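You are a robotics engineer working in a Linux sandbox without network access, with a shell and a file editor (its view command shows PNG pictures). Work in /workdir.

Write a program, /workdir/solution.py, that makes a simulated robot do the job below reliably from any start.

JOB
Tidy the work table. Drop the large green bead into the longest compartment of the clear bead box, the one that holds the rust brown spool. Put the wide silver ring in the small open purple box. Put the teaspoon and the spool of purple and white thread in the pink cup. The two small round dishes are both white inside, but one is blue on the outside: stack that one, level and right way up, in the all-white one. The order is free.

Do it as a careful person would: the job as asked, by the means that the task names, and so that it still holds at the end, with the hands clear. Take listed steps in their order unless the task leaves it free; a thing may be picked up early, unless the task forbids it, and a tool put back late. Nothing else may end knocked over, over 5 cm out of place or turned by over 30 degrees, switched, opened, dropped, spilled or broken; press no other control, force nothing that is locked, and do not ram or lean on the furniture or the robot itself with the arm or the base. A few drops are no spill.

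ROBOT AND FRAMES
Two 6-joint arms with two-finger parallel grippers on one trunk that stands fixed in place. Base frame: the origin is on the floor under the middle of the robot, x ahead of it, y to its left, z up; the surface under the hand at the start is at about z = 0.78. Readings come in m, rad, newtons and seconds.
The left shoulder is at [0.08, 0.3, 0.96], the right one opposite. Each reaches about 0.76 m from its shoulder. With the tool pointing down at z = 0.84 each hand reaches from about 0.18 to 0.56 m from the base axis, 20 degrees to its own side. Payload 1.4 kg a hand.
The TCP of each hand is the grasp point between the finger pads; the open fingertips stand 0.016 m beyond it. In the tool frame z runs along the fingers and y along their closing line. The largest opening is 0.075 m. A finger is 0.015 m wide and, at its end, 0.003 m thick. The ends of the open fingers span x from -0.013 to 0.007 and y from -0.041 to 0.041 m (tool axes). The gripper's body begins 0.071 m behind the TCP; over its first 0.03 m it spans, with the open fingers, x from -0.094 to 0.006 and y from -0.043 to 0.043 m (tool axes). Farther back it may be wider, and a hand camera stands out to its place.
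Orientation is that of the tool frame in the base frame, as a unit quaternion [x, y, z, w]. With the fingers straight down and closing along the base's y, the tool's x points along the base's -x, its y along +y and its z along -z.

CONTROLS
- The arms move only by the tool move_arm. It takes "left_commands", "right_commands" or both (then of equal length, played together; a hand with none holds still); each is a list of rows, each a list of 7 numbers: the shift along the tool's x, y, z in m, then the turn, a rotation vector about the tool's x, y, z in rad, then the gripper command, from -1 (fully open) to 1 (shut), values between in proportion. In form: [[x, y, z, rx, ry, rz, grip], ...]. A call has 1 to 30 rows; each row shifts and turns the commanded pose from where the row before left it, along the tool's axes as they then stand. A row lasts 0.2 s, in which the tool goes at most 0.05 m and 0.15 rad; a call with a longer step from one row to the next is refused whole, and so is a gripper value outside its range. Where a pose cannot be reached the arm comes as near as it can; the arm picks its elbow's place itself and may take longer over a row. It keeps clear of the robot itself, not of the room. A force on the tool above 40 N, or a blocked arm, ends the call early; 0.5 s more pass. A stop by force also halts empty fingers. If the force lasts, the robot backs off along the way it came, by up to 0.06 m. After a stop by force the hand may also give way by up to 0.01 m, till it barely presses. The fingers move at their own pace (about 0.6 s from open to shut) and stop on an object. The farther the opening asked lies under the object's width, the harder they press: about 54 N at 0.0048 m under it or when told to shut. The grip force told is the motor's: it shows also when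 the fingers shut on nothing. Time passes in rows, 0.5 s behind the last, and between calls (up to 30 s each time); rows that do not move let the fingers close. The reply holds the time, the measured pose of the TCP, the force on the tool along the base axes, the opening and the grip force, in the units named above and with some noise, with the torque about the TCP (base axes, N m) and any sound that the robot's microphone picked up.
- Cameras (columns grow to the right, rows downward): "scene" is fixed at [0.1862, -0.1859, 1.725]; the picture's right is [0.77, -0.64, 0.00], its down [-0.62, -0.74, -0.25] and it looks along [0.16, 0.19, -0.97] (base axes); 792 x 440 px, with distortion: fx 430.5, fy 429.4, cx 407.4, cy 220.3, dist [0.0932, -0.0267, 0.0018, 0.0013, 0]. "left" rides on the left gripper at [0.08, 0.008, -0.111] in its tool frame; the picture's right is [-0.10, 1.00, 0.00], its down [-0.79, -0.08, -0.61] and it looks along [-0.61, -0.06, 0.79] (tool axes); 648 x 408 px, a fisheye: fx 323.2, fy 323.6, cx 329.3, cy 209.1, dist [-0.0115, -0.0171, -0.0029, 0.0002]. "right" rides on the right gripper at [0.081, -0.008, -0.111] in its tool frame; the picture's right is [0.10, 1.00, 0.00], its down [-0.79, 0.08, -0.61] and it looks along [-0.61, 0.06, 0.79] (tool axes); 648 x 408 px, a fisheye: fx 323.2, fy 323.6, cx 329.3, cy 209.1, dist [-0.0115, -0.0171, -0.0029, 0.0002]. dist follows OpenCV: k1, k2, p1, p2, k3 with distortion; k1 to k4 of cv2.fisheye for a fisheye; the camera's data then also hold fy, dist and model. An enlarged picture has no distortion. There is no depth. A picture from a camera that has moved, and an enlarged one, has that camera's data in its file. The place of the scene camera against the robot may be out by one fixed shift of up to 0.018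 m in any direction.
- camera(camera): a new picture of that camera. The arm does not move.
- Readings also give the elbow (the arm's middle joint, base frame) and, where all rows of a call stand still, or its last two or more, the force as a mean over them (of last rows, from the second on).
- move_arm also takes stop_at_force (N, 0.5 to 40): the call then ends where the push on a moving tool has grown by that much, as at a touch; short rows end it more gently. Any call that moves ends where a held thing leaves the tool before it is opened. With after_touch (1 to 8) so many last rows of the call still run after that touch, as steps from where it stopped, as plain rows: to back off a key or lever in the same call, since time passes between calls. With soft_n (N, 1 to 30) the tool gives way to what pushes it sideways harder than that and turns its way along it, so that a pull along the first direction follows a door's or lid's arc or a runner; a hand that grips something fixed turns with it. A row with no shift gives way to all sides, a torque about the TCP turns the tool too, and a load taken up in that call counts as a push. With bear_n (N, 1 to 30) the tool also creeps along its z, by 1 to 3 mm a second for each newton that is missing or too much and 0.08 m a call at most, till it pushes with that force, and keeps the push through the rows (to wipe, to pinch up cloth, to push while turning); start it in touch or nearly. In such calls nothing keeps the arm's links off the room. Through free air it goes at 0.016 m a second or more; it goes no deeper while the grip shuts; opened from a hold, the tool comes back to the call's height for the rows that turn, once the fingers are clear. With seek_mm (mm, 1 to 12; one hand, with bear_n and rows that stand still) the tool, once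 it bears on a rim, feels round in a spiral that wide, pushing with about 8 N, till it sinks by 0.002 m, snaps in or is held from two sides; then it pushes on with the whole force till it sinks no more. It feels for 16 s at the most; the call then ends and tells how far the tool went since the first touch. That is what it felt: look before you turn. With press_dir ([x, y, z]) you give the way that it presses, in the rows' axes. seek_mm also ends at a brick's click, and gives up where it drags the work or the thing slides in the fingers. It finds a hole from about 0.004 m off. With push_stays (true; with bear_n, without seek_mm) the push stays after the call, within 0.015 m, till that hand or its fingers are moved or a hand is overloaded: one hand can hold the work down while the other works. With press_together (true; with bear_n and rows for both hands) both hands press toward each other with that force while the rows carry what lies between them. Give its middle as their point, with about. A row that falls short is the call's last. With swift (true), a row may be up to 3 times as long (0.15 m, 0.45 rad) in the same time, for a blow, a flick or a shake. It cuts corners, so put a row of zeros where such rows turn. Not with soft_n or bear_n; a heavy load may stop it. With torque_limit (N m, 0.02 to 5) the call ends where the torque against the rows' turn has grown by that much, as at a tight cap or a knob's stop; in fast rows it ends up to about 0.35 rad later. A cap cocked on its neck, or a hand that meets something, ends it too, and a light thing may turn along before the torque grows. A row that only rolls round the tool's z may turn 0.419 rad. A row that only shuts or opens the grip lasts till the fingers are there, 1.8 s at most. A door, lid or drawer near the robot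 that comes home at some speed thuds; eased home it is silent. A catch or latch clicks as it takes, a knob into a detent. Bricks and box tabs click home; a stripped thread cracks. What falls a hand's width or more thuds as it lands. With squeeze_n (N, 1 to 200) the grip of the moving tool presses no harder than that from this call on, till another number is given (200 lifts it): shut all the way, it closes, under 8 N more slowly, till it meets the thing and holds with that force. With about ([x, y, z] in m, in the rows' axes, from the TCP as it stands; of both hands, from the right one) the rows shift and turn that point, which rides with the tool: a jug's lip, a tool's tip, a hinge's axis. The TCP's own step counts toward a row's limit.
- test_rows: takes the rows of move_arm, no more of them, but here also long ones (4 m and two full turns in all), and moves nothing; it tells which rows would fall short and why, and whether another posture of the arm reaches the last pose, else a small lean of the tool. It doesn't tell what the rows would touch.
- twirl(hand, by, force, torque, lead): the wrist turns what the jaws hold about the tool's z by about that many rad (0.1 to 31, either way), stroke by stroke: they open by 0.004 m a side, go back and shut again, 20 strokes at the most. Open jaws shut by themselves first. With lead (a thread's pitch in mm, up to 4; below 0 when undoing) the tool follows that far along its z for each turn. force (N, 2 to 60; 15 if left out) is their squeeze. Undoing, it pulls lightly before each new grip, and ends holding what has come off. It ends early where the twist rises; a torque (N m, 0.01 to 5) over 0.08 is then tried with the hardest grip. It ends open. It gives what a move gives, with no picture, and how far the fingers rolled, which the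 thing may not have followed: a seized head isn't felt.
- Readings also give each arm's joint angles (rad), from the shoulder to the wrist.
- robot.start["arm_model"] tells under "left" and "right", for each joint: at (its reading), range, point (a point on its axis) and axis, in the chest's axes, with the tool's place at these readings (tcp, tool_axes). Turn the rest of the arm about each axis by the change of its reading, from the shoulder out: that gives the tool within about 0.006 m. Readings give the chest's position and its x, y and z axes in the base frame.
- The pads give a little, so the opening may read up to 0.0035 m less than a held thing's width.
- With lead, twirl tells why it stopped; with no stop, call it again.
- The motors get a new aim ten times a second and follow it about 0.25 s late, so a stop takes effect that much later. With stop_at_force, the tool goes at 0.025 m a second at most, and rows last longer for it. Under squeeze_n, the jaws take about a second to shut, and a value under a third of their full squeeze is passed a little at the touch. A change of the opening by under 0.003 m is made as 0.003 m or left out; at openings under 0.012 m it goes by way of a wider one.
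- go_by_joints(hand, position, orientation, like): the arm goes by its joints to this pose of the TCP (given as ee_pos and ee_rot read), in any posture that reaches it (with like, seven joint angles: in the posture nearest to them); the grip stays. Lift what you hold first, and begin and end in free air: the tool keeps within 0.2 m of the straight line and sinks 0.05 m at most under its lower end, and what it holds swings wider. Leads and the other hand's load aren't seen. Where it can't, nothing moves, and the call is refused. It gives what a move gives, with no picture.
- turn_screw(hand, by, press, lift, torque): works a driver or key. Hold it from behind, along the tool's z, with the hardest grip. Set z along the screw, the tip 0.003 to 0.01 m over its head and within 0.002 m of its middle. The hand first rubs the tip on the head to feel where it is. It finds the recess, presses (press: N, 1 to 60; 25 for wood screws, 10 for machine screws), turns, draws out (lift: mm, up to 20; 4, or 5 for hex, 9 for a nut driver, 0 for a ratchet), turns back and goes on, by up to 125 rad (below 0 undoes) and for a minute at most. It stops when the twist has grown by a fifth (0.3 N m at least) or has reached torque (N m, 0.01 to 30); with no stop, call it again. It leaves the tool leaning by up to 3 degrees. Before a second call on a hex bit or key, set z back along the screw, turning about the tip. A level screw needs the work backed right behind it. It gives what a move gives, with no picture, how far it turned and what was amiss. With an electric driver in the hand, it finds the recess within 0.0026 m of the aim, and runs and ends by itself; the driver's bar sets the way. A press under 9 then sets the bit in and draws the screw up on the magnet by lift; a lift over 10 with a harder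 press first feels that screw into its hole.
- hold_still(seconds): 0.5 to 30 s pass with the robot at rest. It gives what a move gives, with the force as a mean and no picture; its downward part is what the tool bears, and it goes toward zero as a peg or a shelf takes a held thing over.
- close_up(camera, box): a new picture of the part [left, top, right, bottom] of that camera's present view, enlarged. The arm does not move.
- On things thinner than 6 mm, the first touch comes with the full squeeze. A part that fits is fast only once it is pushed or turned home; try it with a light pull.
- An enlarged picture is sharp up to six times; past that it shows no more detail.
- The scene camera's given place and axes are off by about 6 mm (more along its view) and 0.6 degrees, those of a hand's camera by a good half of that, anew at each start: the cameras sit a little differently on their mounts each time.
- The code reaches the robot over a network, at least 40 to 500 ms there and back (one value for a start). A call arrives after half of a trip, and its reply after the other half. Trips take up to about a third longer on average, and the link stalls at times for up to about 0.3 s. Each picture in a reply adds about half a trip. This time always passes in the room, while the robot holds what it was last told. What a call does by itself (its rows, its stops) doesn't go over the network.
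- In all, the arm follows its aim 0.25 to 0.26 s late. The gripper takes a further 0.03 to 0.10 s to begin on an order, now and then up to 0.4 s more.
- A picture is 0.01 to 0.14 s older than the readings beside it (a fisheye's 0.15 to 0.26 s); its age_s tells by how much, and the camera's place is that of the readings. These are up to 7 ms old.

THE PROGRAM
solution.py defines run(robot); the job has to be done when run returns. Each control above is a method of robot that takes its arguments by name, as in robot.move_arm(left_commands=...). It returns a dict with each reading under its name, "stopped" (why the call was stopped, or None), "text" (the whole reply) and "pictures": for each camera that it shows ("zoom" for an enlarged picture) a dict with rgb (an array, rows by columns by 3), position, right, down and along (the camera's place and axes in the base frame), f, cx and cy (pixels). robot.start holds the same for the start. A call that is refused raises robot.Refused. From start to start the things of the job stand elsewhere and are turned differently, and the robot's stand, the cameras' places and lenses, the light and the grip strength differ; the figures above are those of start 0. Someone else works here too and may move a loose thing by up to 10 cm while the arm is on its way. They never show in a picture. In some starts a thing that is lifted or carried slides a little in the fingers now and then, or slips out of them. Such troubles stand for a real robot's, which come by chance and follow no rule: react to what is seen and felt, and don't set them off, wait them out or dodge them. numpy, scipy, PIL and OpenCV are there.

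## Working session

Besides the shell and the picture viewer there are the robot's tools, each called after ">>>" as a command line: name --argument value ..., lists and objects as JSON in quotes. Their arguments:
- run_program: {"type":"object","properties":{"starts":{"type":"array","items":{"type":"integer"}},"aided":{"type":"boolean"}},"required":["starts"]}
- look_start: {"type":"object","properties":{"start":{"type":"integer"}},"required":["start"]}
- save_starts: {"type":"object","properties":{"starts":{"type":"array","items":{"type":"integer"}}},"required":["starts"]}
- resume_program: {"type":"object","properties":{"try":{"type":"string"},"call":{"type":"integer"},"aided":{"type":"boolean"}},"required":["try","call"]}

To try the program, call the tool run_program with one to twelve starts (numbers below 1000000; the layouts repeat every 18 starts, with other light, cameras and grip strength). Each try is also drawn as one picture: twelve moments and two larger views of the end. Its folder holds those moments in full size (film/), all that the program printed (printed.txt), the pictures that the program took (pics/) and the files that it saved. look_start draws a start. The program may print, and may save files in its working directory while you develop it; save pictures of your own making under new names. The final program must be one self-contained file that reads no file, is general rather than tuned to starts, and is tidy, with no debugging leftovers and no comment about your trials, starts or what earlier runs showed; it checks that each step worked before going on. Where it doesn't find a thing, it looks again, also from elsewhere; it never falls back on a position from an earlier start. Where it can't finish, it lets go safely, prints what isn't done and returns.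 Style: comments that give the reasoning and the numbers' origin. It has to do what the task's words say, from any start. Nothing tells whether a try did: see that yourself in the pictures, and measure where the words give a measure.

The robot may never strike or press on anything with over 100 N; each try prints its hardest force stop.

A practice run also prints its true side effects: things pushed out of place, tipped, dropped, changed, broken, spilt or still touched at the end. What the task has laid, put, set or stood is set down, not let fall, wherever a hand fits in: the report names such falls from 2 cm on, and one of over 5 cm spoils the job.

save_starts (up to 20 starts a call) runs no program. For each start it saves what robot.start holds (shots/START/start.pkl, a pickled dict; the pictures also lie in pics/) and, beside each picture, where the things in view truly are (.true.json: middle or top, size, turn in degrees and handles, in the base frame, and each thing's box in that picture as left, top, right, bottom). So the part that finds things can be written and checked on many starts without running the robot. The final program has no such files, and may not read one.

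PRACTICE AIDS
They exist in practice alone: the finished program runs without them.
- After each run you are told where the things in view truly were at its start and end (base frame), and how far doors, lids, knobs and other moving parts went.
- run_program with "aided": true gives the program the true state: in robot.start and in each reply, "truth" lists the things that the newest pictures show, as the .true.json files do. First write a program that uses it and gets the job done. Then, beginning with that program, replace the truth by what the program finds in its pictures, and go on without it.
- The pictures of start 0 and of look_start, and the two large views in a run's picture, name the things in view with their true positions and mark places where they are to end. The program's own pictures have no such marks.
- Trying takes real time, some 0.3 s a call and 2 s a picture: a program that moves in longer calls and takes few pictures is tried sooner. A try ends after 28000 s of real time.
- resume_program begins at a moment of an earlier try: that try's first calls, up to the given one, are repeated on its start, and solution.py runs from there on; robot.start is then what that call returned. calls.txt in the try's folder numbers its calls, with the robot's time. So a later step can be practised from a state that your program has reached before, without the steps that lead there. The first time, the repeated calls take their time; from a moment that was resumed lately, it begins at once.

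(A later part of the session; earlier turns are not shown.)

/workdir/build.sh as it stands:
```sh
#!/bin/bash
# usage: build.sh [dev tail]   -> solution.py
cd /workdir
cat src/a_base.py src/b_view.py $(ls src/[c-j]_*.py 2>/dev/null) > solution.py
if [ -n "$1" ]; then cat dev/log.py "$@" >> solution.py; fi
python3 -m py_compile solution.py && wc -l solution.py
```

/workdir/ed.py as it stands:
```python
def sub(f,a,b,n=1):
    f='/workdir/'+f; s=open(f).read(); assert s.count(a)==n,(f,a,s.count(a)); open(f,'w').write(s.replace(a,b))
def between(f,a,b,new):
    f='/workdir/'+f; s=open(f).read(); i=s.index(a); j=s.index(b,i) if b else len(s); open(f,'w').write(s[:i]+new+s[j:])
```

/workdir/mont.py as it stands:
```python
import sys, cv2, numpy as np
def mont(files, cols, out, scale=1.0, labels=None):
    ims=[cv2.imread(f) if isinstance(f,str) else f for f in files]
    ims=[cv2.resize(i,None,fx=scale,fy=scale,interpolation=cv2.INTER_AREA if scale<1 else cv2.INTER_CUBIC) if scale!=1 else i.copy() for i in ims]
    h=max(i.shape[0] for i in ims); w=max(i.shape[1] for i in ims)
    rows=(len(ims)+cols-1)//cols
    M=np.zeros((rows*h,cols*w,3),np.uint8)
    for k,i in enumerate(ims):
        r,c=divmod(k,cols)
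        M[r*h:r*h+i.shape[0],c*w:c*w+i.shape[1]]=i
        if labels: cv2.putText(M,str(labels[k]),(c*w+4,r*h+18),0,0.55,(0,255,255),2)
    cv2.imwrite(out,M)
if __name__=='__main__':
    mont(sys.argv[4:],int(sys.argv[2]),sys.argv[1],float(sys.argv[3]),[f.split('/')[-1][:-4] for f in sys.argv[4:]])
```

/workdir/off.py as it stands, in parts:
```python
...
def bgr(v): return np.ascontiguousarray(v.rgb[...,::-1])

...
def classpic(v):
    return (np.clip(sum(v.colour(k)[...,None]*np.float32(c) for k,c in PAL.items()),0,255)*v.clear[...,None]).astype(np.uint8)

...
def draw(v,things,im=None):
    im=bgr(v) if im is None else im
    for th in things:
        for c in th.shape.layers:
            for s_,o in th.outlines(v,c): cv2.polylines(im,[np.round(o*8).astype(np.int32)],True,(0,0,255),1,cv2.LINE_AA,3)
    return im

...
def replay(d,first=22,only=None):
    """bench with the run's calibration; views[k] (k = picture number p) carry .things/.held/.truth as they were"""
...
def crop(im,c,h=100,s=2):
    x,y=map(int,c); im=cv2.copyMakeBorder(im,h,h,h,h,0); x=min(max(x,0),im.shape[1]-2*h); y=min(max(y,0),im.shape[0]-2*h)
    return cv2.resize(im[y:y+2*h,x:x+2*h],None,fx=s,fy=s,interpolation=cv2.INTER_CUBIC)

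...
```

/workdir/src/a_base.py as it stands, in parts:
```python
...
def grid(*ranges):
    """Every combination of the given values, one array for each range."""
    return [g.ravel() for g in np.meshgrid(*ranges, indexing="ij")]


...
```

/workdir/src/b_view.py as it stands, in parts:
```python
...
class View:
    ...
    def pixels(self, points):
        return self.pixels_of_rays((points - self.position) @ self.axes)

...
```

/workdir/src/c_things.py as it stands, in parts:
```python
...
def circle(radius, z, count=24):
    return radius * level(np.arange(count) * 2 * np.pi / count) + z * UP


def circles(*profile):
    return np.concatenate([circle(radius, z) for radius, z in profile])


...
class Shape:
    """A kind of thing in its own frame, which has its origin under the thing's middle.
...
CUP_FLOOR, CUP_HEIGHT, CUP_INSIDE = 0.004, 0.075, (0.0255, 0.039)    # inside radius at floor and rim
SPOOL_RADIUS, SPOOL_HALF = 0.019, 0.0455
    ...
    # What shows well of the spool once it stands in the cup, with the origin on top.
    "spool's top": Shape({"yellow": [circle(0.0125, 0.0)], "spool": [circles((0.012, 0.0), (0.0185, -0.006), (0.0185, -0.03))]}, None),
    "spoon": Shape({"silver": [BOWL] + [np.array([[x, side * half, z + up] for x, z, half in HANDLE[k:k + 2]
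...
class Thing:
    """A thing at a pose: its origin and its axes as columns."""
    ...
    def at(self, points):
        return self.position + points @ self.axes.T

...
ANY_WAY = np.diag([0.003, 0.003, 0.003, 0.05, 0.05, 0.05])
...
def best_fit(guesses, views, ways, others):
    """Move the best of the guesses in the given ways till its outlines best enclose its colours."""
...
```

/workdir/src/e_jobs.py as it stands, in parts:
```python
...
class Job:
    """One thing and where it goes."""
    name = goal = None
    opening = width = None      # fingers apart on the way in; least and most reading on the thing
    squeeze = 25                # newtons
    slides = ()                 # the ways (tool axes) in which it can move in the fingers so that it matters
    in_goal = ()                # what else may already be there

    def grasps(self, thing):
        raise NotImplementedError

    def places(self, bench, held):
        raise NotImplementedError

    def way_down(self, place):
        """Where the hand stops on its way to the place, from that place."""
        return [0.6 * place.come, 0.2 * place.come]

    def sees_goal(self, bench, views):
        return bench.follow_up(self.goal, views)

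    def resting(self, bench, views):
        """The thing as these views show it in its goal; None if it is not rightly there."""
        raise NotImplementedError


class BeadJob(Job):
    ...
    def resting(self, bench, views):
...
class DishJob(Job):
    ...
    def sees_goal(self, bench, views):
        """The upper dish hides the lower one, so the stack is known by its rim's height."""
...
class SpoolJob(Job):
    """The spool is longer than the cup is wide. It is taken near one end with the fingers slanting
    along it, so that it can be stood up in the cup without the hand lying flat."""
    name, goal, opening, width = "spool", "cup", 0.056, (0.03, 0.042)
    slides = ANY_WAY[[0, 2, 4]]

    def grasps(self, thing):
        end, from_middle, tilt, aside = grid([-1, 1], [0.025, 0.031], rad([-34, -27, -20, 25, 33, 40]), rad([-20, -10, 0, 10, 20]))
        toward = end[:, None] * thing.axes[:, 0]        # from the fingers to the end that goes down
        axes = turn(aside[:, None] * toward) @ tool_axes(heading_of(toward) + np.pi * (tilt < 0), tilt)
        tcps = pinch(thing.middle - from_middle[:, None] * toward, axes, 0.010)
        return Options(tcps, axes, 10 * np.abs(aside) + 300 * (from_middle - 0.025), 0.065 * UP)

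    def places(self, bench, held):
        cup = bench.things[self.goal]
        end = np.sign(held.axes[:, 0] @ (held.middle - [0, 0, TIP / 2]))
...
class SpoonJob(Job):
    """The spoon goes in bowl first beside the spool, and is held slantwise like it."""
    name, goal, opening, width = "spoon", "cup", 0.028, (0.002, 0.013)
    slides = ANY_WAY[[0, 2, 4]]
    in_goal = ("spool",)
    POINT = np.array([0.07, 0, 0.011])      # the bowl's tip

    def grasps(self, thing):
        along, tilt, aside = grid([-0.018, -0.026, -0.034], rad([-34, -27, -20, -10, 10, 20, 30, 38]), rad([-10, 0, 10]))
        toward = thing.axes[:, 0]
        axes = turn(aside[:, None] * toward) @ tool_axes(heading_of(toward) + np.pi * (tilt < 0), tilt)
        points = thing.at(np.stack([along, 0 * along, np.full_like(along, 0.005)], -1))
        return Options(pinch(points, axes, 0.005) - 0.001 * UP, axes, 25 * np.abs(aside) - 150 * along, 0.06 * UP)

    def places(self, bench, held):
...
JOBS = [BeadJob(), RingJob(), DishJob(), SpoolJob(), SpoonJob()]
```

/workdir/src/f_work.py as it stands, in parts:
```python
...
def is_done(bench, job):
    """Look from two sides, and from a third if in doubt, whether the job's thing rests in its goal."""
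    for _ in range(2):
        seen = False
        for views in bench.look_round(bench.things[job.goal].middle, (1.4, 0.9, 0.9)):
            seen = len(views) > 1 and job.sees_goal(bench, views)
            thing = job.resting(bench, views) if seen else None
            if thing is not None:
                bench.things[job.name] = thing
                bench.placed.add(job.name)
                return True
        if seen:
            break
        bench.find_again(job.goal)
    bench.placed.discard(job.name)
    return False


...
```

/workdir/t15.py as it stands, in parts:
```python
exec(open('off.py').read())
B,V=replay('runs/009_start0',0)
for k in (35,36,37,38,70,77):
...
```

```bash
cd /workdir; cat > t17.py <<'E'
exec(open('off.py').read())
B,V=replay('runs/009_start0',0,[37,38,70,71,75])
B.things=dict(V[70].things); cup=B.things['cup']; views=[V[70],V[71]]
guesses = [Thing("spool's top", cup.at(np.array([x, y, CUP_FLOOR + 2 * SPOOL_HALF])), np.eye(3)) for x, y in zip(*grid(*[np.arange(-0.03, 0.031, 0.0075)] * 2))]
top = best_fit(guesses, views, ANY_WAY[:3], []); print(top.position,top.contrast)
ims=[]
for v in views+[V[75]]:
    c=v.pixels(top.position); ims+=[crop(draw(v,[top]),c,65,3),crop(classpic(v),c,65,3),crop(bgr(v),c,65,3)]
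mont(ims,3,'v/s.png')
B.things=dict(V[37].things); print(JOBS[2].sees_goal(B,[V[37],V[38]])); th=JOBS[2].resting(B,[V[37],V[38]]); print(th.position,th.axes[:,2],th.contrast)
E
python3 t17.py
```

```text
[0.46284705 0.00315472 0.87062109] 0.29628245593889924
True
[ 0.33886776 -0.17026032  0.79142876] [ 0.02442581 -0.03109293  0.999218  ] 0.8460532320311387
```

View /workdir/v/s.png

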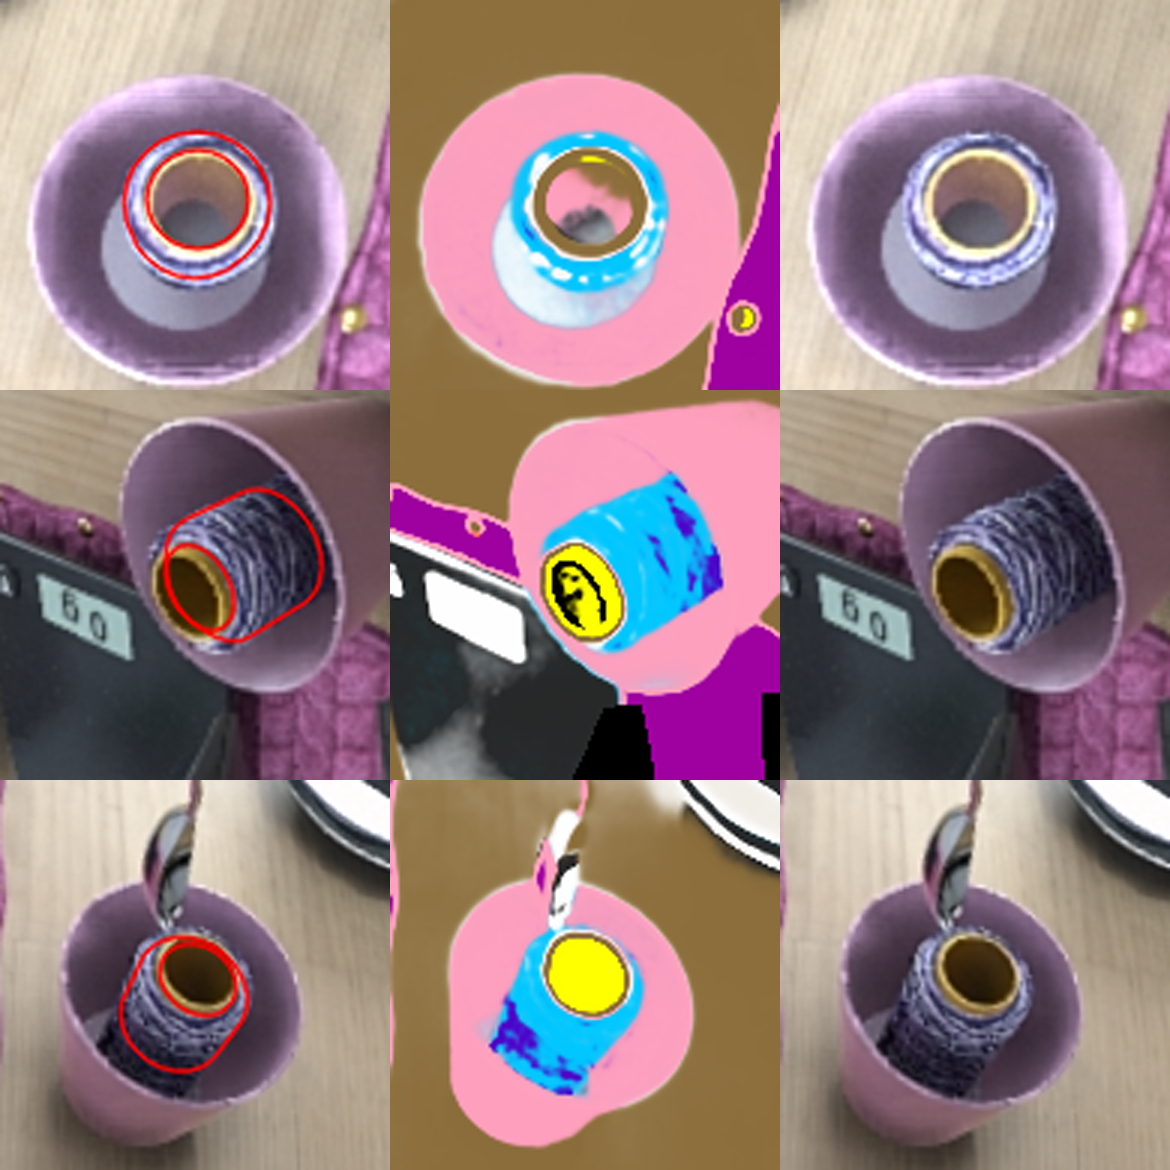

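```bash
cd /workdir; python3 - <<'E'
from ed import *
sub('src/c_things.py','''Shape({"yellow": [circle(0.0125, 0.0)], "spool": [circles((0.012, 0.0), (0.0185, -0.006), (0.0185, -0.03))]}, None)''','''Shape({"yellow": [circle(0.013, 0.0)]}, None)''')
sub('src/e_jobs.py','''    in_goal = ()                # what else may already be there
''','''    in_goal = ()                # what else may already be there
    elevations = (1.4, 0.9, 0.9)    # of the looks that check the outcome
''')
sub('src/e_jobs.py','''    slides = ANY_WAY[[0, 2, 4]]

''','''    slides = ANY_WAY[[0, 2, 4]]
    elevations = (1.0, 1.0, 1.0)    # from straight above one looks through its core

''')
sub('src/e_jobs.py','''    in_goal = ("spool",)
''','''    in_goal = ("spool",)
    elevations = (0.8, 0.8, 1.2)
''')
sub('src/f_work.py','middle, (1.4, 0.9, 0.9))','middle, job.elevations)')
E
sed -i 's/views=\[V\[70\],V\[71\]\]/views=[V[75],V[71]]/' t17.py; python3 t17.py; ./build.sh dev/full.py
```

```text
[0.46368551 0.00226824 0.87157426] 0.7743778557434077
True
[ 0.33886776 -0.17026032  0.79142876] [ 0.02442581 -0.03109293  0.999218  ] 0.8460532320311387
1842 solution.py
```

>>> run_program --starts '[2,7,12,16]' --aided true

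```text
start 2: the program ran to its end; ended at 798 s after 391 calls; force stops 0; side effects: none; picture: runs/010_start2/film.png
truly, at the start (base frame, m): large green ceramic bead middle [0.487, 0.198, 0.787], turned 96.0 degrees; long cell of the bead box top [0.76, 0.1, 0.786], turned -90.0 degrees; wide silver ring middle [0.432, 0.172, 0.783], turned 0.0 degrees; flat bracelet box middle [0.435, 0.266, 0.793], turned 1.0 degrees; bead spoon middle [0.403, -0.077, 0.787], turned -110.0 degrees; weighing cup middle [0.569, 0.025, 0.818], turned 58.0 degrees; spool of purple and white waxed thread middle [0.521, -0.122, 0.799], turned 48.0 degrees; dish for finished pieces middle [0.758, -0.185, 0.814], turned -90.0 degrees; trinket dish middle [0.47, -0.299, 0.792], turned -92.0 degrees; bead scale tare button middle [0.654, -0.24, 0.803], slid to -0.0 (shut 0.0, open 0.002); start key of the ultrasonic cleaner middle [0.683, -0.39, 0.831], slid to -0.0 (shut 0.0, open 0.002); silver flower link middle [0.709, 0.199, 0.789], turned -114.0 degrees; silver flower link middle [0.708, 0.185, 0.787], turned -48.0 degrees; silver flower link middle [0.722, 0.206, 0.788], turned -42.0 degrees; silver flower link middle [0.719, 0.195, 0.788], turned -70.0 degrees; lid middle [0.665, -0.54, 0.874], turned -90.0 degrees
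truly, at the end (base frame, m): large green ceramic bead middle [0.763, 0.006, 0.793], turned 174.0 degrees; long cell of the bead box top [0.76, 0.1, 0.786], turned -90.0 degrees; wide silver ring middle [0.435, 0.269, 0.786], turned -54.0 degrees; flat bracelet box middle [0.435, 0.266, 0.793], turned 1.0 degrees; bead spoon middle [0.505, 0.092, 0.843], turned 88.0 degrees; weighing cup middle [0.508, 0.045, 0.818], turned 57.0 degrees; spool of purple and white waxed thread middle [0.51, 0.037, 0.829], turned 99.0 degrees; dish for finished pieces middle [0.481, -0.305, 0.804], turned -90.0 degrees; trinket dish middle [0.473, -0.302, 0.792], turned -88.0 degrees; lid middle [0.665, -0.54, 0.874], turned -90.0 degrees
truly, parts that move: bead scale tare button slides from 0 (shut) to 2 (open) mm: -0 at the start, -0 to -0 on the way, -0 at the end; start key of the ultrasonic cleaner slides from 0 (shut) to 2 (open) mm: -0 at the start, -0 to -0 on the way, -0 at the end; lid of the ultrasonic cleaner turns from 0 (shut) to 102 (open) degrees: -0 at the start, -0 to -0 on the way, -0 at the end; start key of the UV lamp slides from 0 (shut) to 2 (open) mm: -0 at the start, -0 to -0 on the way, -0 at the end; tray of the UV lamp slides from 0 (shut) to 92 (open) mm: 0 at the start, 0 to 0 on the way, 0 at the end
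The bead does not rest in the bead box.
Setback: the bead is nowhere to be seen.
Setback: the bead is nowhere to be seen.
Setback: the bead is nowhere to be seen.
Setback: the right arm finds no clear way.
Setback: no hand can take the blue dish to its place from where it lies.
Setback: no hand can take the blue dish to its place from where it lies.
Setback: no hand can take the blue dish to its place from where it lies.
The spoon does not rest in the cup.
Setback: no hand can take the spoon to its place from where it lies.
Setback: no hand can take the spoon to its place from where it lies.
Setback: no hand can take the spoon to its place from where it lies.
Not done: ['bead', 'blue dish', 'spoon']
calls 391 cpu 138

start 7: the program ran to its end; ended at 1081 s after 531 calls; force stops 0; side effects: cup tipped; cup was pushed out of place; picture: runs/010_start7/film.png
truly, at the start (base frame, m): large green ceramic bead middle [0.592, 0.144, 0.787], turned 160.0 degrees; long cell of the bead box top [0.76, 0.2, 0.786], turned -90.0 degrees; wide silver ring middle [0.515, 0.29, 0.783], turned 28.0 degrees; flat bracelet box middle [0.5, 0.206, 0.793], turned 108.0 degrees; bead spoon middle [0.364, 0.226, 0.787], turned 94.0 degrees; weighing cup middle [0.423, 0.039, 0.818], turned 104.0 degrees; spool of purple and white waxed thread middle [0.537, -0.048, 0.799], turned -37.0 degrees; dish for finished pieces middle [0.758, -0.085, 0.814], turned -90.0 degrees; trinket dish middle [0.497, -0.232, 0.792], turned 66.0 degrees; start key of the ultrasonic cleaner middle [0.683, -0.29, 0.831], slid to -0.0 (shut 0.0, open 0.002); lid middle [0.665, -0.44, 0.874], turned -90.0 degrees; jar of wooden beads middle [0.665, -0.44, 0.829], turned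 -90.0 degrees; bead scale tare button middle [0.654, -0.14, 0.803], slid to -0.0 (shut 0.0, open 0.002); silver flower link middle [0.709, 0.299, 0.789], turned -114.0 degrees; silver flower link middle [0.708, 0.285, 0.787], turned -48.0 degrees; silver flower link middle [0.711, 0.307, 0.787], turned -10.0 degrees
truly, at the end (base frame, m): large green ceramic bead middle [0.533, 0.1, 0.787], turned 164.0 degrees; long cell of the bead box top [0.76, 0.2, 0.786], turned -90.0 degrees; wide silver ring middle [0.499, 0.205, 0.786], turned 122.0 degrees; flat bracelet box middle [0.5, 0.206, 0.793], turned 108.0 degrees; bead spoon middle [0.4, -0.033, 0.789], turned 74.0 degrees; weighing cup middle [0.408, 0.006, 0.815], turned 144.0 degrees; spool of purple and white waxed thread middle [0.52, -0.042, 0.825], turned 40.0 degrees; dish for finished pieces middle [0.502, -0.234, 0.803], turned -131.0 degrees; trinket dish middle [0.498, -0.232, 0.792], turned 66.0 degrees; lid middle [0.665, -0.535, 0.874], turned -90.0 degrees; brass bangle middle [0.48, 0.8, 0.784], turned -90.0 degrees; lid middle [0.665, -0.44, 0.874], turned -90.0 degrees; jar of turquoise glass beads middle [0.665, -0.535, 0.829], turned -90.0 degrees; jar of wooden beads middle [0.665, -0.44, 0.829], turned -90.0 degrees
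truly, parts that move: start key of the ultrasonic cleaner slides from 0 (shut) to 2 (open) mm: -0 at the start, -0 to -0 on the way, -0 at the end; bead scale tare button slides from 0 (shut) to 2 (open) mm: -0 at the start, -0 to -0 on the way, -0 at the end; lid of the ultrasonic cleaner turns from 0 (shut) to 102 (open) degrees: -0 at the start, -0 to -0 on the way, -0 at the end
Setback: the bead box is nowhere to be seen.
Setback: the bead box is nowhere to be seen.
Setback: the bead box is nowhere to be seen.
Setback: the bead is not in the fingers.
Setback: the blue dish is not in the fingers.
Setback: the blue dish is not in the fingers.
Setback: the right arm finds no clear way.
Setback: the blue dish is not in the fingers.
Setback: the left arm was stopped: stopped in row 5 (left hand): the held thing left the tool; the commanded pose is now the measured one.
Setback: the spool is nowhere to be seen.
Setback: the spool is nowhere to be seen.
Setback: the spool is nowhere to be seen.
Not done: ['bead', 'blue dish', 'spool']
calls 531 cpu 176

start 12: the program ran to its end; ended at 552 s after 326 calls; force stops 1, the hardest at 40 N; side effects: uv lamp was pushed out of place; uv lamp cord was pushed out of place; picture: runs/010_start12/film.png
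truly, at the start (base frame, m): large green ceramic bead middle [0.451, 0.171, 0.787], turned -69.0 degrees; long cell of the bead box top [0.61, 0.1, 0.786], turned -90.0 degrees; wide silver ring middle [0.323, 0.247, 0.783], turned -140.0 degrees; flat bracelet box middle [0.355, 0.168, 0.793], turned 62.0 degrees; bead spoon middle [0.372, 0.057, 0.787], turned -171.0 degrees; weighing cup middle [0.407, -0.092, 0.818], turned -142.0 degrees; spool of purple and white waxed thread middle [0.279, -0.033, 0.799], turned 144.0 degrees; dish for finished pieces middle [0.608, -0.185, 0.814], turned -90.0 degrees; trinket dish middle [0.369, -0.382, 0.792], turned 109.0 degrees; bead scale tare button middle [0.504, -0.24, 0.803], slid to -0.0 (shut 0.0, open 0.002); start key of the ultrasonic cleaner middle [0.533, -0.39, 0.831], slid to -0.0 (shut 0.0, open 0.002); pink thread end middle [0.501, 0.163, 0.784]; silver flower link middle [0.561, 0.207, 0.787], turned -10.0 degrees; silver flower link middle [0.559, 0.199, 0.789], turned -114.0 degrees; silver flower link middle [0.572, 0.206, 0.788], turned -42.0 degrees; silver flower link middle [0.558, 0.185, 0.787], turned -48.0 degrees
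truly, at the end (base frame, m): large green ceramic bead middle [0.62, 0.03, 0.793], turned 43.0 degrees; long cell of the bead box top [0.609, 0.1, 0.786], turned -90.0 degrees; wide silver ring middle [0.349, 0.166, 0.786], turned -110.0 degrees; flat bracelet box middle [0.35, 0.165, 0.793], turned 62.0 degrees; bead spoon middle [0.378, 0.061, 0.787], turned -171.0 degrees; weighing cup middle [0.407, -0.092, 0.818], turned -142.0 degrees; spool of purple and white waxed thread middle [0.264, -0.054, 0.799], turned 145.0 degrees; dish for finished pieces middle [0.371, -0.386, 0.803], turned -53.0 degrees; trinket dish middle [0.369, -0.382, 0.792], turned 109.0 degrees
truly, parts that move: bead scale tare button slides from 0 (shut) to 2 (open) mm: -0 at the start, -0 to -0 on the way, -0 at the end; start key of the ultrasonic cleaner slides from 0 (shut) to 2 (open) mm: -0 at the start, -0 to -0 on the way, -0 at the end; lid of the ultrasonic cleaner turns from 0 (shut) to 102 (open) degrees: -0 at the start, -0 to -0 on the way, -0 at the end; start key of the UV lamp slides from 0 (shut) to 2 (open) mm: -0 at the start, -0 to -0 on the way, -0 at the end; tray of the UV lamp slides from 0 (shut) to 92 (open) mm: 0 at the start, 0 to 0.2 on the way, 0.1 at the end
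Setback: the spool is not in the fingers.
Setback: the spool is not in the fingers.
Setback: no hand can take the spool to its place from where it lies.
Setback: no hand can take the spool to its place from where it lies.
Setback: no hand can take the spoon to its place from where it lies.
Setback: no hand can take the spoon to its place from where it lies.
Setback: the left arm was stopped: stopped in row 6 (left hand): the force on the tool passed its limit at 40 N (the readings are from after the stop); the commanded pose is now the measured one.
Setback: the cup is nowhere to be seen.
Not done: ['spool', 'spoon']
calls 326 cpu 121

start 16: the program ran to its end; ended at 650 s after 340 calls; force stops 0; side effects: none; picture: runs/010_start16/film.png
truly, at the start (base frame, m): large green ceramic bead middle [0.383, -0.016, 0.787], turned -50.0 degrees; long cell of the bead box top [0.61, 0.05, 0.786], turned -90.0 degrees; wide silver ring middle [0.324, 0.167, 0.783], turned -6.0 degrees; flat bracelet box middle [0.244, 0.176, 0.793], turned -98.0 degrees; bead spoon middle [0.228, 0.013, 0.787], turned 84.0 degrees; weighing cup middle [0.371, -0.103, 0.818], turned 13.0 degrees; spool of purple and white waxed thread middle [0.259, -0.117, 0.799], turned 135.0 degrees; dish for finished pieces middle [0.608, -0.235, 0.814], turned -90.0 degrees; trinket dish middle [0.26, -0.262, 0.792], turned 37.0 degrees; bead scale tare button middle [0.504, -0.29, 0.803], slid to -0.0 (shut 0.0, open 0.002); bead scale middle [0.59, -0.235, 0.793], turned -90.0 degrees; start key of the UV lamp middle [0.565, 0.475, 0.869], slid to -0.0 (shut 0.0, open 0.002); silver flower link middle [0.559, 0.149, 0.789], turned -114.0 degrees; silver flower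 link middle [0.572, 0.156, 0.788], turned -42.0 degrees; silver flower link middle [0.569, 0.145, 0.788], turned -70.0 degrees; silver flower link middle [0.558, 0.135, 0.787], turned -48.0 degrees
truly, at the end (base frame, m): large green ceramic bead middle [0.618, -0.017, 0.793], turned -140.0 degrees; long cell of the bead box top [0.61, 0.05, 0.786], turned -90.0 degrees; wide silver ring middle [0.245, 0.178, 0.786], turned -54.0 degrees; flat bracelet box middle [0.244, 0.176, 0.793], turned -98.0 degrees; bead spoon middle [0.362, -0.081, 0.854], turned -38.0 degrees; weighing cup middle [0.371, -0.103, 0.818], turned 13.0 degrees; spool of purple and white waxed thread middle [0.372, -0.106, 0.829], turned 83.0 degrees; dish for finished pieces middle [0.258, -0.258, 0.803], turned 18.0 degrees; trinket dish middle [0.26, -0.262, 0.792], turned 36.0 degrees; lid middle [0.515, -0.59, 0.874], turned -90.0 degrees; jar of wooden beads middle [0.515, -0.59, 0.829], turned -90.0 degrees; lid middle [0.515, -0.685, 0.874], turned -90.0 degrees; start key of the UV lamp middle [0.565, 0.475, 0.869], slid to -0.0 (shut 0.0, open 0.002); start key of the ultrasonic cleaner middle [0.533, -0.44, 0.831], slid to -0.0 (shut 0.0, open 0.002); mould of pink resin gel middle [0.505, 0.65, 0.788], turned -90.0 degrees; tray of the UV lamp middle [0.565, 0.515, 0.802], slid to 0.0 (shut 0.0, open 0.092)
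truly, parts that move: bead scale tare button slides from 0 (shut) to 2 (open) mm: -0 at the start, -0 to -0 on the way, -0 at the end; start key of the UV lamp slides from 0 (shut) to 2 (open) mm: -0 at the start, -0 to -0 on the way, -0 at the end; lid of the ultrasonic cleaner turns from 0 (shut) to 102 (open) degrees: -0 at the start, -0 to -0 on the way, -0 at the end; start key of the ultrasonic cleaner slides from 0 (shut) to 2 (open) mm: -0 at the start, -0 to -0 on the way, -0 at the end; tray of the UV lamp slides from 0 (shut) to 92 (open) mm: 0 at the start, 0 to 0 on the way, 0 at the end; jaw of the spring clip turns from 0 (shut) to 32 (open) degrees: -0 at the start, -0 to -0 on the way, -0 at the end
Setback: the right arm was stopped: stopped in row 4 (right hand): the held thing left the tool; the commanded pose is now the measured one.
Setback: the spool is not in the fingers.
The spoon does not rest in the cup.
Setback: no hand can take the spoon to its place from where it lies.
Setback: no hand can take the spoon to its place from where it lies.
Setback: the spoon is nowhere to be seen.
Not done: ['spoon']
calls 340 cpu 134
```

```bash
cd /workdir; cat > tv.sh <<'E'
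#!/bin/bash
# tv.sh run [from] [to]  compact trace
f=$(ls runs/$1*/trace.txt | head -1)
sed -n "/${2:-GRASP}/,/${3:-zzzz}/p" $f | grep -v -E "  settle|  look|  opening . \(0.0[1-7]" | cut -c1-${W:-190}
E
chmod +x tv.sh; ./tv.sh 010_start2
```

```text
 48 p22  81.3 GRASP bead left [0.488 0.199 0.797] h0 t0 camz+111 cpu1
 51 p23 116.2 follow_up True bead [0.49  0.197 0.787] c0.97 s1.00 err(2.8 -1.0 0.0)
 55 p24 120.7 follow_up True bead [0.49  0.197 0.787] c0.97 s1.00 err(2.6 -1.0 0.0)
 62 p24 130.3   opening l (0.0, 25) 0.0172 20.9 [0.4885 0.1988 0.7969]
 63 p24 132.3 PLACE bead -23 [0.755 0.058 0.843] h0 t61 camz+40 low0.830 held (-2.2 -0.0 9.9) [-0.5   0.87  0.  ] [ 0.  0. -1.] c0.00 open 0.0172 (1.5 0.1 0.8)
 65 p25 138.0 follow_up True bead box [0.764 0.1   0.784] c0.71 s1.00 err(3.6 0.4 -2.0) 0
 65 p25 138.0 PLACE bead -23 [0.755 0.058 0.843] h0 t61 camz+40 low0.830 held (-2.2 -0.0 9.9) [-0.5   0.87  0.  ] [ 0.  0. -1.] c0.00 open 0.0172 (2.2 -1.4 -1.0)
 74 p26 149.0 RELEASE bead [0.763 0.059 0.837] c0.00 s0.00 err(2.2 0.5 -1.1) tilt 62
 80 p28 159.4 follow_up True bead box [0.764 0.1   0.784] c0.71 s1.00 err(3.6 0.4 -2.0) 0
 82 p29 165.9 follow_up True bead box [0.763 0.101 0.784] c0.70 s0.94 err(2.9 0.7 -2.0) 1
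 82 p29 165.9 DONE bead False bead [0.763 0.057 0.838] c0.00 s0.00 err(-0.3 51.1 44.6)
 82 p29 165.9 find_again bead
 87 p31 182.7 follow_up False bead [0.763 0.057 0.838] c0.00 s0.00 err(-0.3 51.1 44.6)
 90 p32 191.3 follow_up False bead [0.763 0.057 0.838] c0.00 s0.00 err(-0.3 51.1 44.6)
112 p42 238.1 SETBACK in find_again the bead is nowhere to be seen
112 p42 238.1 find_again bead
117 p44 253.6 follow_up False bead [0.763 0.057 0.838] c0.00 s0.00 err(-0.3 51.1 44.6)
120 p45 262.2 follow_up False bead [0.763 0.057 0.838] c0.00 s0.00 err(-0.3 51.1 44.6)
142 p55 309.0 SETBACK in find_again the bead is nowhere to be seen
142 p55 309.0 find_again bead
147 p57 324.6 follow_up False bead [0.763 0.057 0.838] c0.00 s0.00 err(-0.3 51.1 44.6)
150 p58 333.2 follow_up False bead [0.763 0.057 0.838] c0.00 s0.00 err(-0.3 51.1 44.6)
172 p68 379.8 SETBACK in find_again the bead is nowhere to be seen
173 p68 384.6 GRASP ring left [0.436 0.173 0.797] h-119 t11 camz+92 cpu4
176 p69 394.5 NOTICED cup [0.513 0.051 0.818] c0.97 s0.96 err(3.7 0.4 -0.5)
176 p69 394.5 follow_up True ring [0.435 0.171 0.784] c0.75 s1.00 err(2.6 -1.2 1.5)
177 p69 400.8 GRASP ring left [0.432 0.172 0.797] h-30 t12 camz+92 cpu4
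180 p70 408.5 follow_up True ring [0.435 0.171 0.784] c0.72 s1.00 err(2.7 -1.4 1.5)
184 p71 413.0 follow_up True ring [0.435 0.171 0.784] c0.71 s1.00 err(2.8 -1.1 1.5)
188 p71 419.4   opening l (0.0, 25) 0.0272 22.3 [0.4336 0.1727 0.7977]
189 p71 421.5 PLACE ring -4 [0.437 0.266 0.806] h0 t0 camz+111 low0.788 held (-0.1 -0.0 13.5) [-0.85  0.5   0.18] [-0.21  0.   -0.98] c0.00 open 0.027 (3.7 -1.2 1.4)
192 p72 425.9 follow_up True purple box [0.437 0.264 0.793] c0.82 s0.92 err(2.2 -1.6 0.0) 0
192 p72 425.9 PLACE ring -4 [0.437 0.265 0.806] h0 t0 camz+111 low0.788 held (-0.1 -0.0 13.5) [-0.85  0.5   0.18] [-0.21  0.   -0.98] c0.00 open 0.0266 (2.9 -3.1 3.9)
205 p73 441.0 RELEASE ring [0.437 0.266 0.794] c0.00 s0.00 err(2.1 -2.0 5.0) tilt 15
211 p75 450.2 follow_up True purple box [0.437 0.265 0.793] c0.84 s1.00 err(2.1 -0.7 0.0) -0
211 p75 450.2 DONE ring True ring [0.437 0.268 0.788] c0.67 s1.00 err(1.9 -0.6 1.5)
212 p75 455.9 GRASP blue dish right [ 0.705 -0.174  0.828] h-7 t48 camz+74 cpu0
215 p76 461.0 follow_up True blue dish [ 0.759 -0.184  0.827] c0.79 s1.00 err(0.6 1.2 13.2)
220 p77 466.6 follow_up True blue dish [ 0.759 -0.183  0.827] c0.80 s0.88 err(0.7 1.9 13.2)
223 p77 471.1   opening r (0.0, 45) 0.0096 45.2 [ 0.7036 -0.1729  0.8288]
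224 p77 472.9 PLACE blue dish 6 [ 0.42  -0.282  0.82 ] h-15 t48 camz+74 low0.818 held (-4.0 36.6 43.1) [0.13 0.66 0.74] [-0.    0.74 -0.67] c0.00 open 0.0096 (0.5 0.7 13.6)
230 p79 484.5 follow_up True white dish [ 0.474 -0.3    0.792] c0.59 s1.00 err(4.0 -1.1 0.0)
230 p79 484.5 PLACE blue dish 5 [ 0.429 -0.294  0.809] h-13 t51 camz+70 low0.818 held (4.9 35.0 29.6) [0.12 0.62 0.78] [ 0.02  0.78 -0.62] c0.00 open 0.0096 (-9.3 12.0 21.7)
241 p81 496.8 RELEASE blue dish [ 0.479 -0.298  0.827] c0.00 s0.00 err(-11.4 11.7 19.2) tilt 7
243 p81 501.6 SETBACK in travel the right arm finds no clear way
243 p81 501.6 find_again blue dish
249 p83 518.6 follow_up False blue dish [ 0.479 -0.299  0.828] c0.00 s0.00 err(-1.7 6.1 24.4)
251 p84 522.2 follow_up False blue dish [ 0.479 -0.299  0.828] c0.00 s0.00 err(-1.7 6.1 24.4)
263 p89 548.8 GRASP blue dish left [0.758 0.353 0.809] h-7 t48 camz+74 cpu0
266 p90 554.8 follow_up True blue dish [0.824 0.371 0.808] c0.54 s0.99 err(343.3 676.5 4.0)
267 p90 560.6 SETBACK in plan_grasp no hand can take the blue dish to its place from where it lies
267 p90 560.6 find_again blue dish
271 p92 567.0 follow_up True blue dish [0.83  0.347 0.808] c0.49 s1.00 err(348.5 651.9 4.0)
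272 p92 571.8 SETBACK in plan_grasp no hand can take the blue dish to its place from where it lies
272 p92 571.8 find_again blue dish
276 p94 584.1 follow_up True blue dish [0.832 0.346 0.808] c0.46 s1.00 err(350.8 651.2 4.0)
277 p94 588.8 SETBACK in plan_grasp no hand can take the blue dish to its place from where it lies
277 p94 588.8 GRASP spool right [ 0.501 -0.15   0.806] h48 t33 camz+50 cpu0
280 p95 593.6 follow_up True spool [ 0.525 -0.123  0.799] c0.88 s1.00 err(3.7 -1.2 0.0) 0
286 p96 600.2 follow_up True spool [ 0.526 -0.122  0.799] c0.86 s1.00 err(4.6 -0.2 0.0) 0
290 p96 607.4   opening r (0.0, 25) 0.0378 22.6 [ 0.5012 -0.1506  0.8042]
291 p96 609.6 PLACE spool -12 [0.502 0.044 0.885] h-24 t57 camz+126 low0.802 held (-28.0 -0.0 24.4) [-0.84 -0.    0.54] [-0.54  0.   -0.84] c0.00 open 0.0378 (4.2 -0.4 0.7) -1
297 p98 621.4 follow_up True cup [0.512 0.051 0.818] c0.85 s0.81 err(2.7 0.4 -0.5)
297 p98 621.4 PLACE spool -10 [0.499 0.045 0.884] h-25 t58 camz+125 low0.796 held (-31.1 -0.0 28.1) [-0.85 -0.    0.52] [-0.52  0.   -0.85] c0.00 open 0.0378 (3.1 0.3 -3.9) 12
308 p100 634.1 RELEASE spool [0.51  0.045 0.843] c0.00 s0.00 err(4.0 -0.3 2.1) 9 tilt 91
314 p102 644.8 follow_up True cup [0.511 0.05  0.818] c0.79 s0.79 err(2.5 -0.6 -0.5)
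314 p102 644.8 DONE spool True spool [0.513 0.05  0.828] c0.00 s0.00 err(2.5 -0.4 -1.1) -22
316 p102 655.0 GRASP spoon left [ 0.419 -0.043  0.796] h-109 t9 camz+95 cpu0
319 p103 661.4 follow_up True spoon [ 0.406 -0.079  0.787] c0.56 s1.00 err(2.8 -2.3 0.2) 0
323 p104 666.0 follow_up True spoon [ 0.406 -0.08   0.787] c0.47 s1.00 err(2.5 -3.5 0.2) 0
332 p104 677.7   opening l (0.0, 25) 0.007 28.1 [ 0.418  -0.0463  0.7979]
333 p104 679.8 PLACE spoon -4 [0.511 0.062 0.901] h-90 t65 camz+119 low0.796 held (-34.5 0.0 16.9) [-0.98  0.    0.17] [-0.17  0.   -0.98] c0.00 open 0.007 (3.9 -4.3 8.3) 1
339 p106 693.4 follow_up True cup [0.511 0.05  0.818] c0.81 s0.78 err(1.6 -1.2 -0.5)
339 p106 693.4 PLACE spoon -4 [0.511 0.062 0.901] h-90 t65 camz+119 low0.796 held (-34.5 0.0 16.9) [-0.98  0.    0.17] [-0.17  0.   -0.98] c0.00 open 0.007 (2.6 10.2 -0.6) 19
354 p108 711.2 RELEASE spoon [0.51  0.065 0.854] c0.00 s0.00 err(2.5 -16.1 -19.3) 2 tilt 36
360 p110 723.1 follow_up True cup [0.511 0.044 0.818] c0.72 s0.86 err(2.6 -1.3 -0.5)
362 p111 727.0 follow_up True cup [0.511 0.044 0.818] c0.66 s0.86 err(3.0 -1.0 -0.5)
362 p111 727.0 DONE spoon False spoon [0.51  0.065 0.855] c0.00 s0.00 err(5.3 -27.4 12.4) 5
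362 p111 727.0 find_again spoon
368 p113 742.4 follow_up False spoon [0.51  0.065 0.855] c0.00 s0.00 err(5.3 -27.4 12.4) 5
370 p114 746.8 follow_up False spoon [0.51  0.065 0.855] c0.00 s0.00 err(5.3 -27.4 12.4) 5
381 p119 772.0 SETBACK in plan_grasp no hand can take the spoon to its place from where it lies
381 p119 772.0 find_again spoon
385 p121 778.5 follow_up True spoon [ 0.644 -0.147  0.81 ] c0.41 s0.84 err(138.8 -239.5 -32.6) -170
386 p121 783.1 SETBACK in plan_grasp no hand can take the spoon to its place from where it lies
386 p121 783.1 find_again spoon
390 p123 791.5 follow_up True spoon [ 0.664 -0.224  0.81 ] c0.45 s0.77 err(159.2 -316.3 -32.6) 17
391 p123 798.1 SETBACK in plan_grasp no hand can take the spoon to its place from where it lies
```

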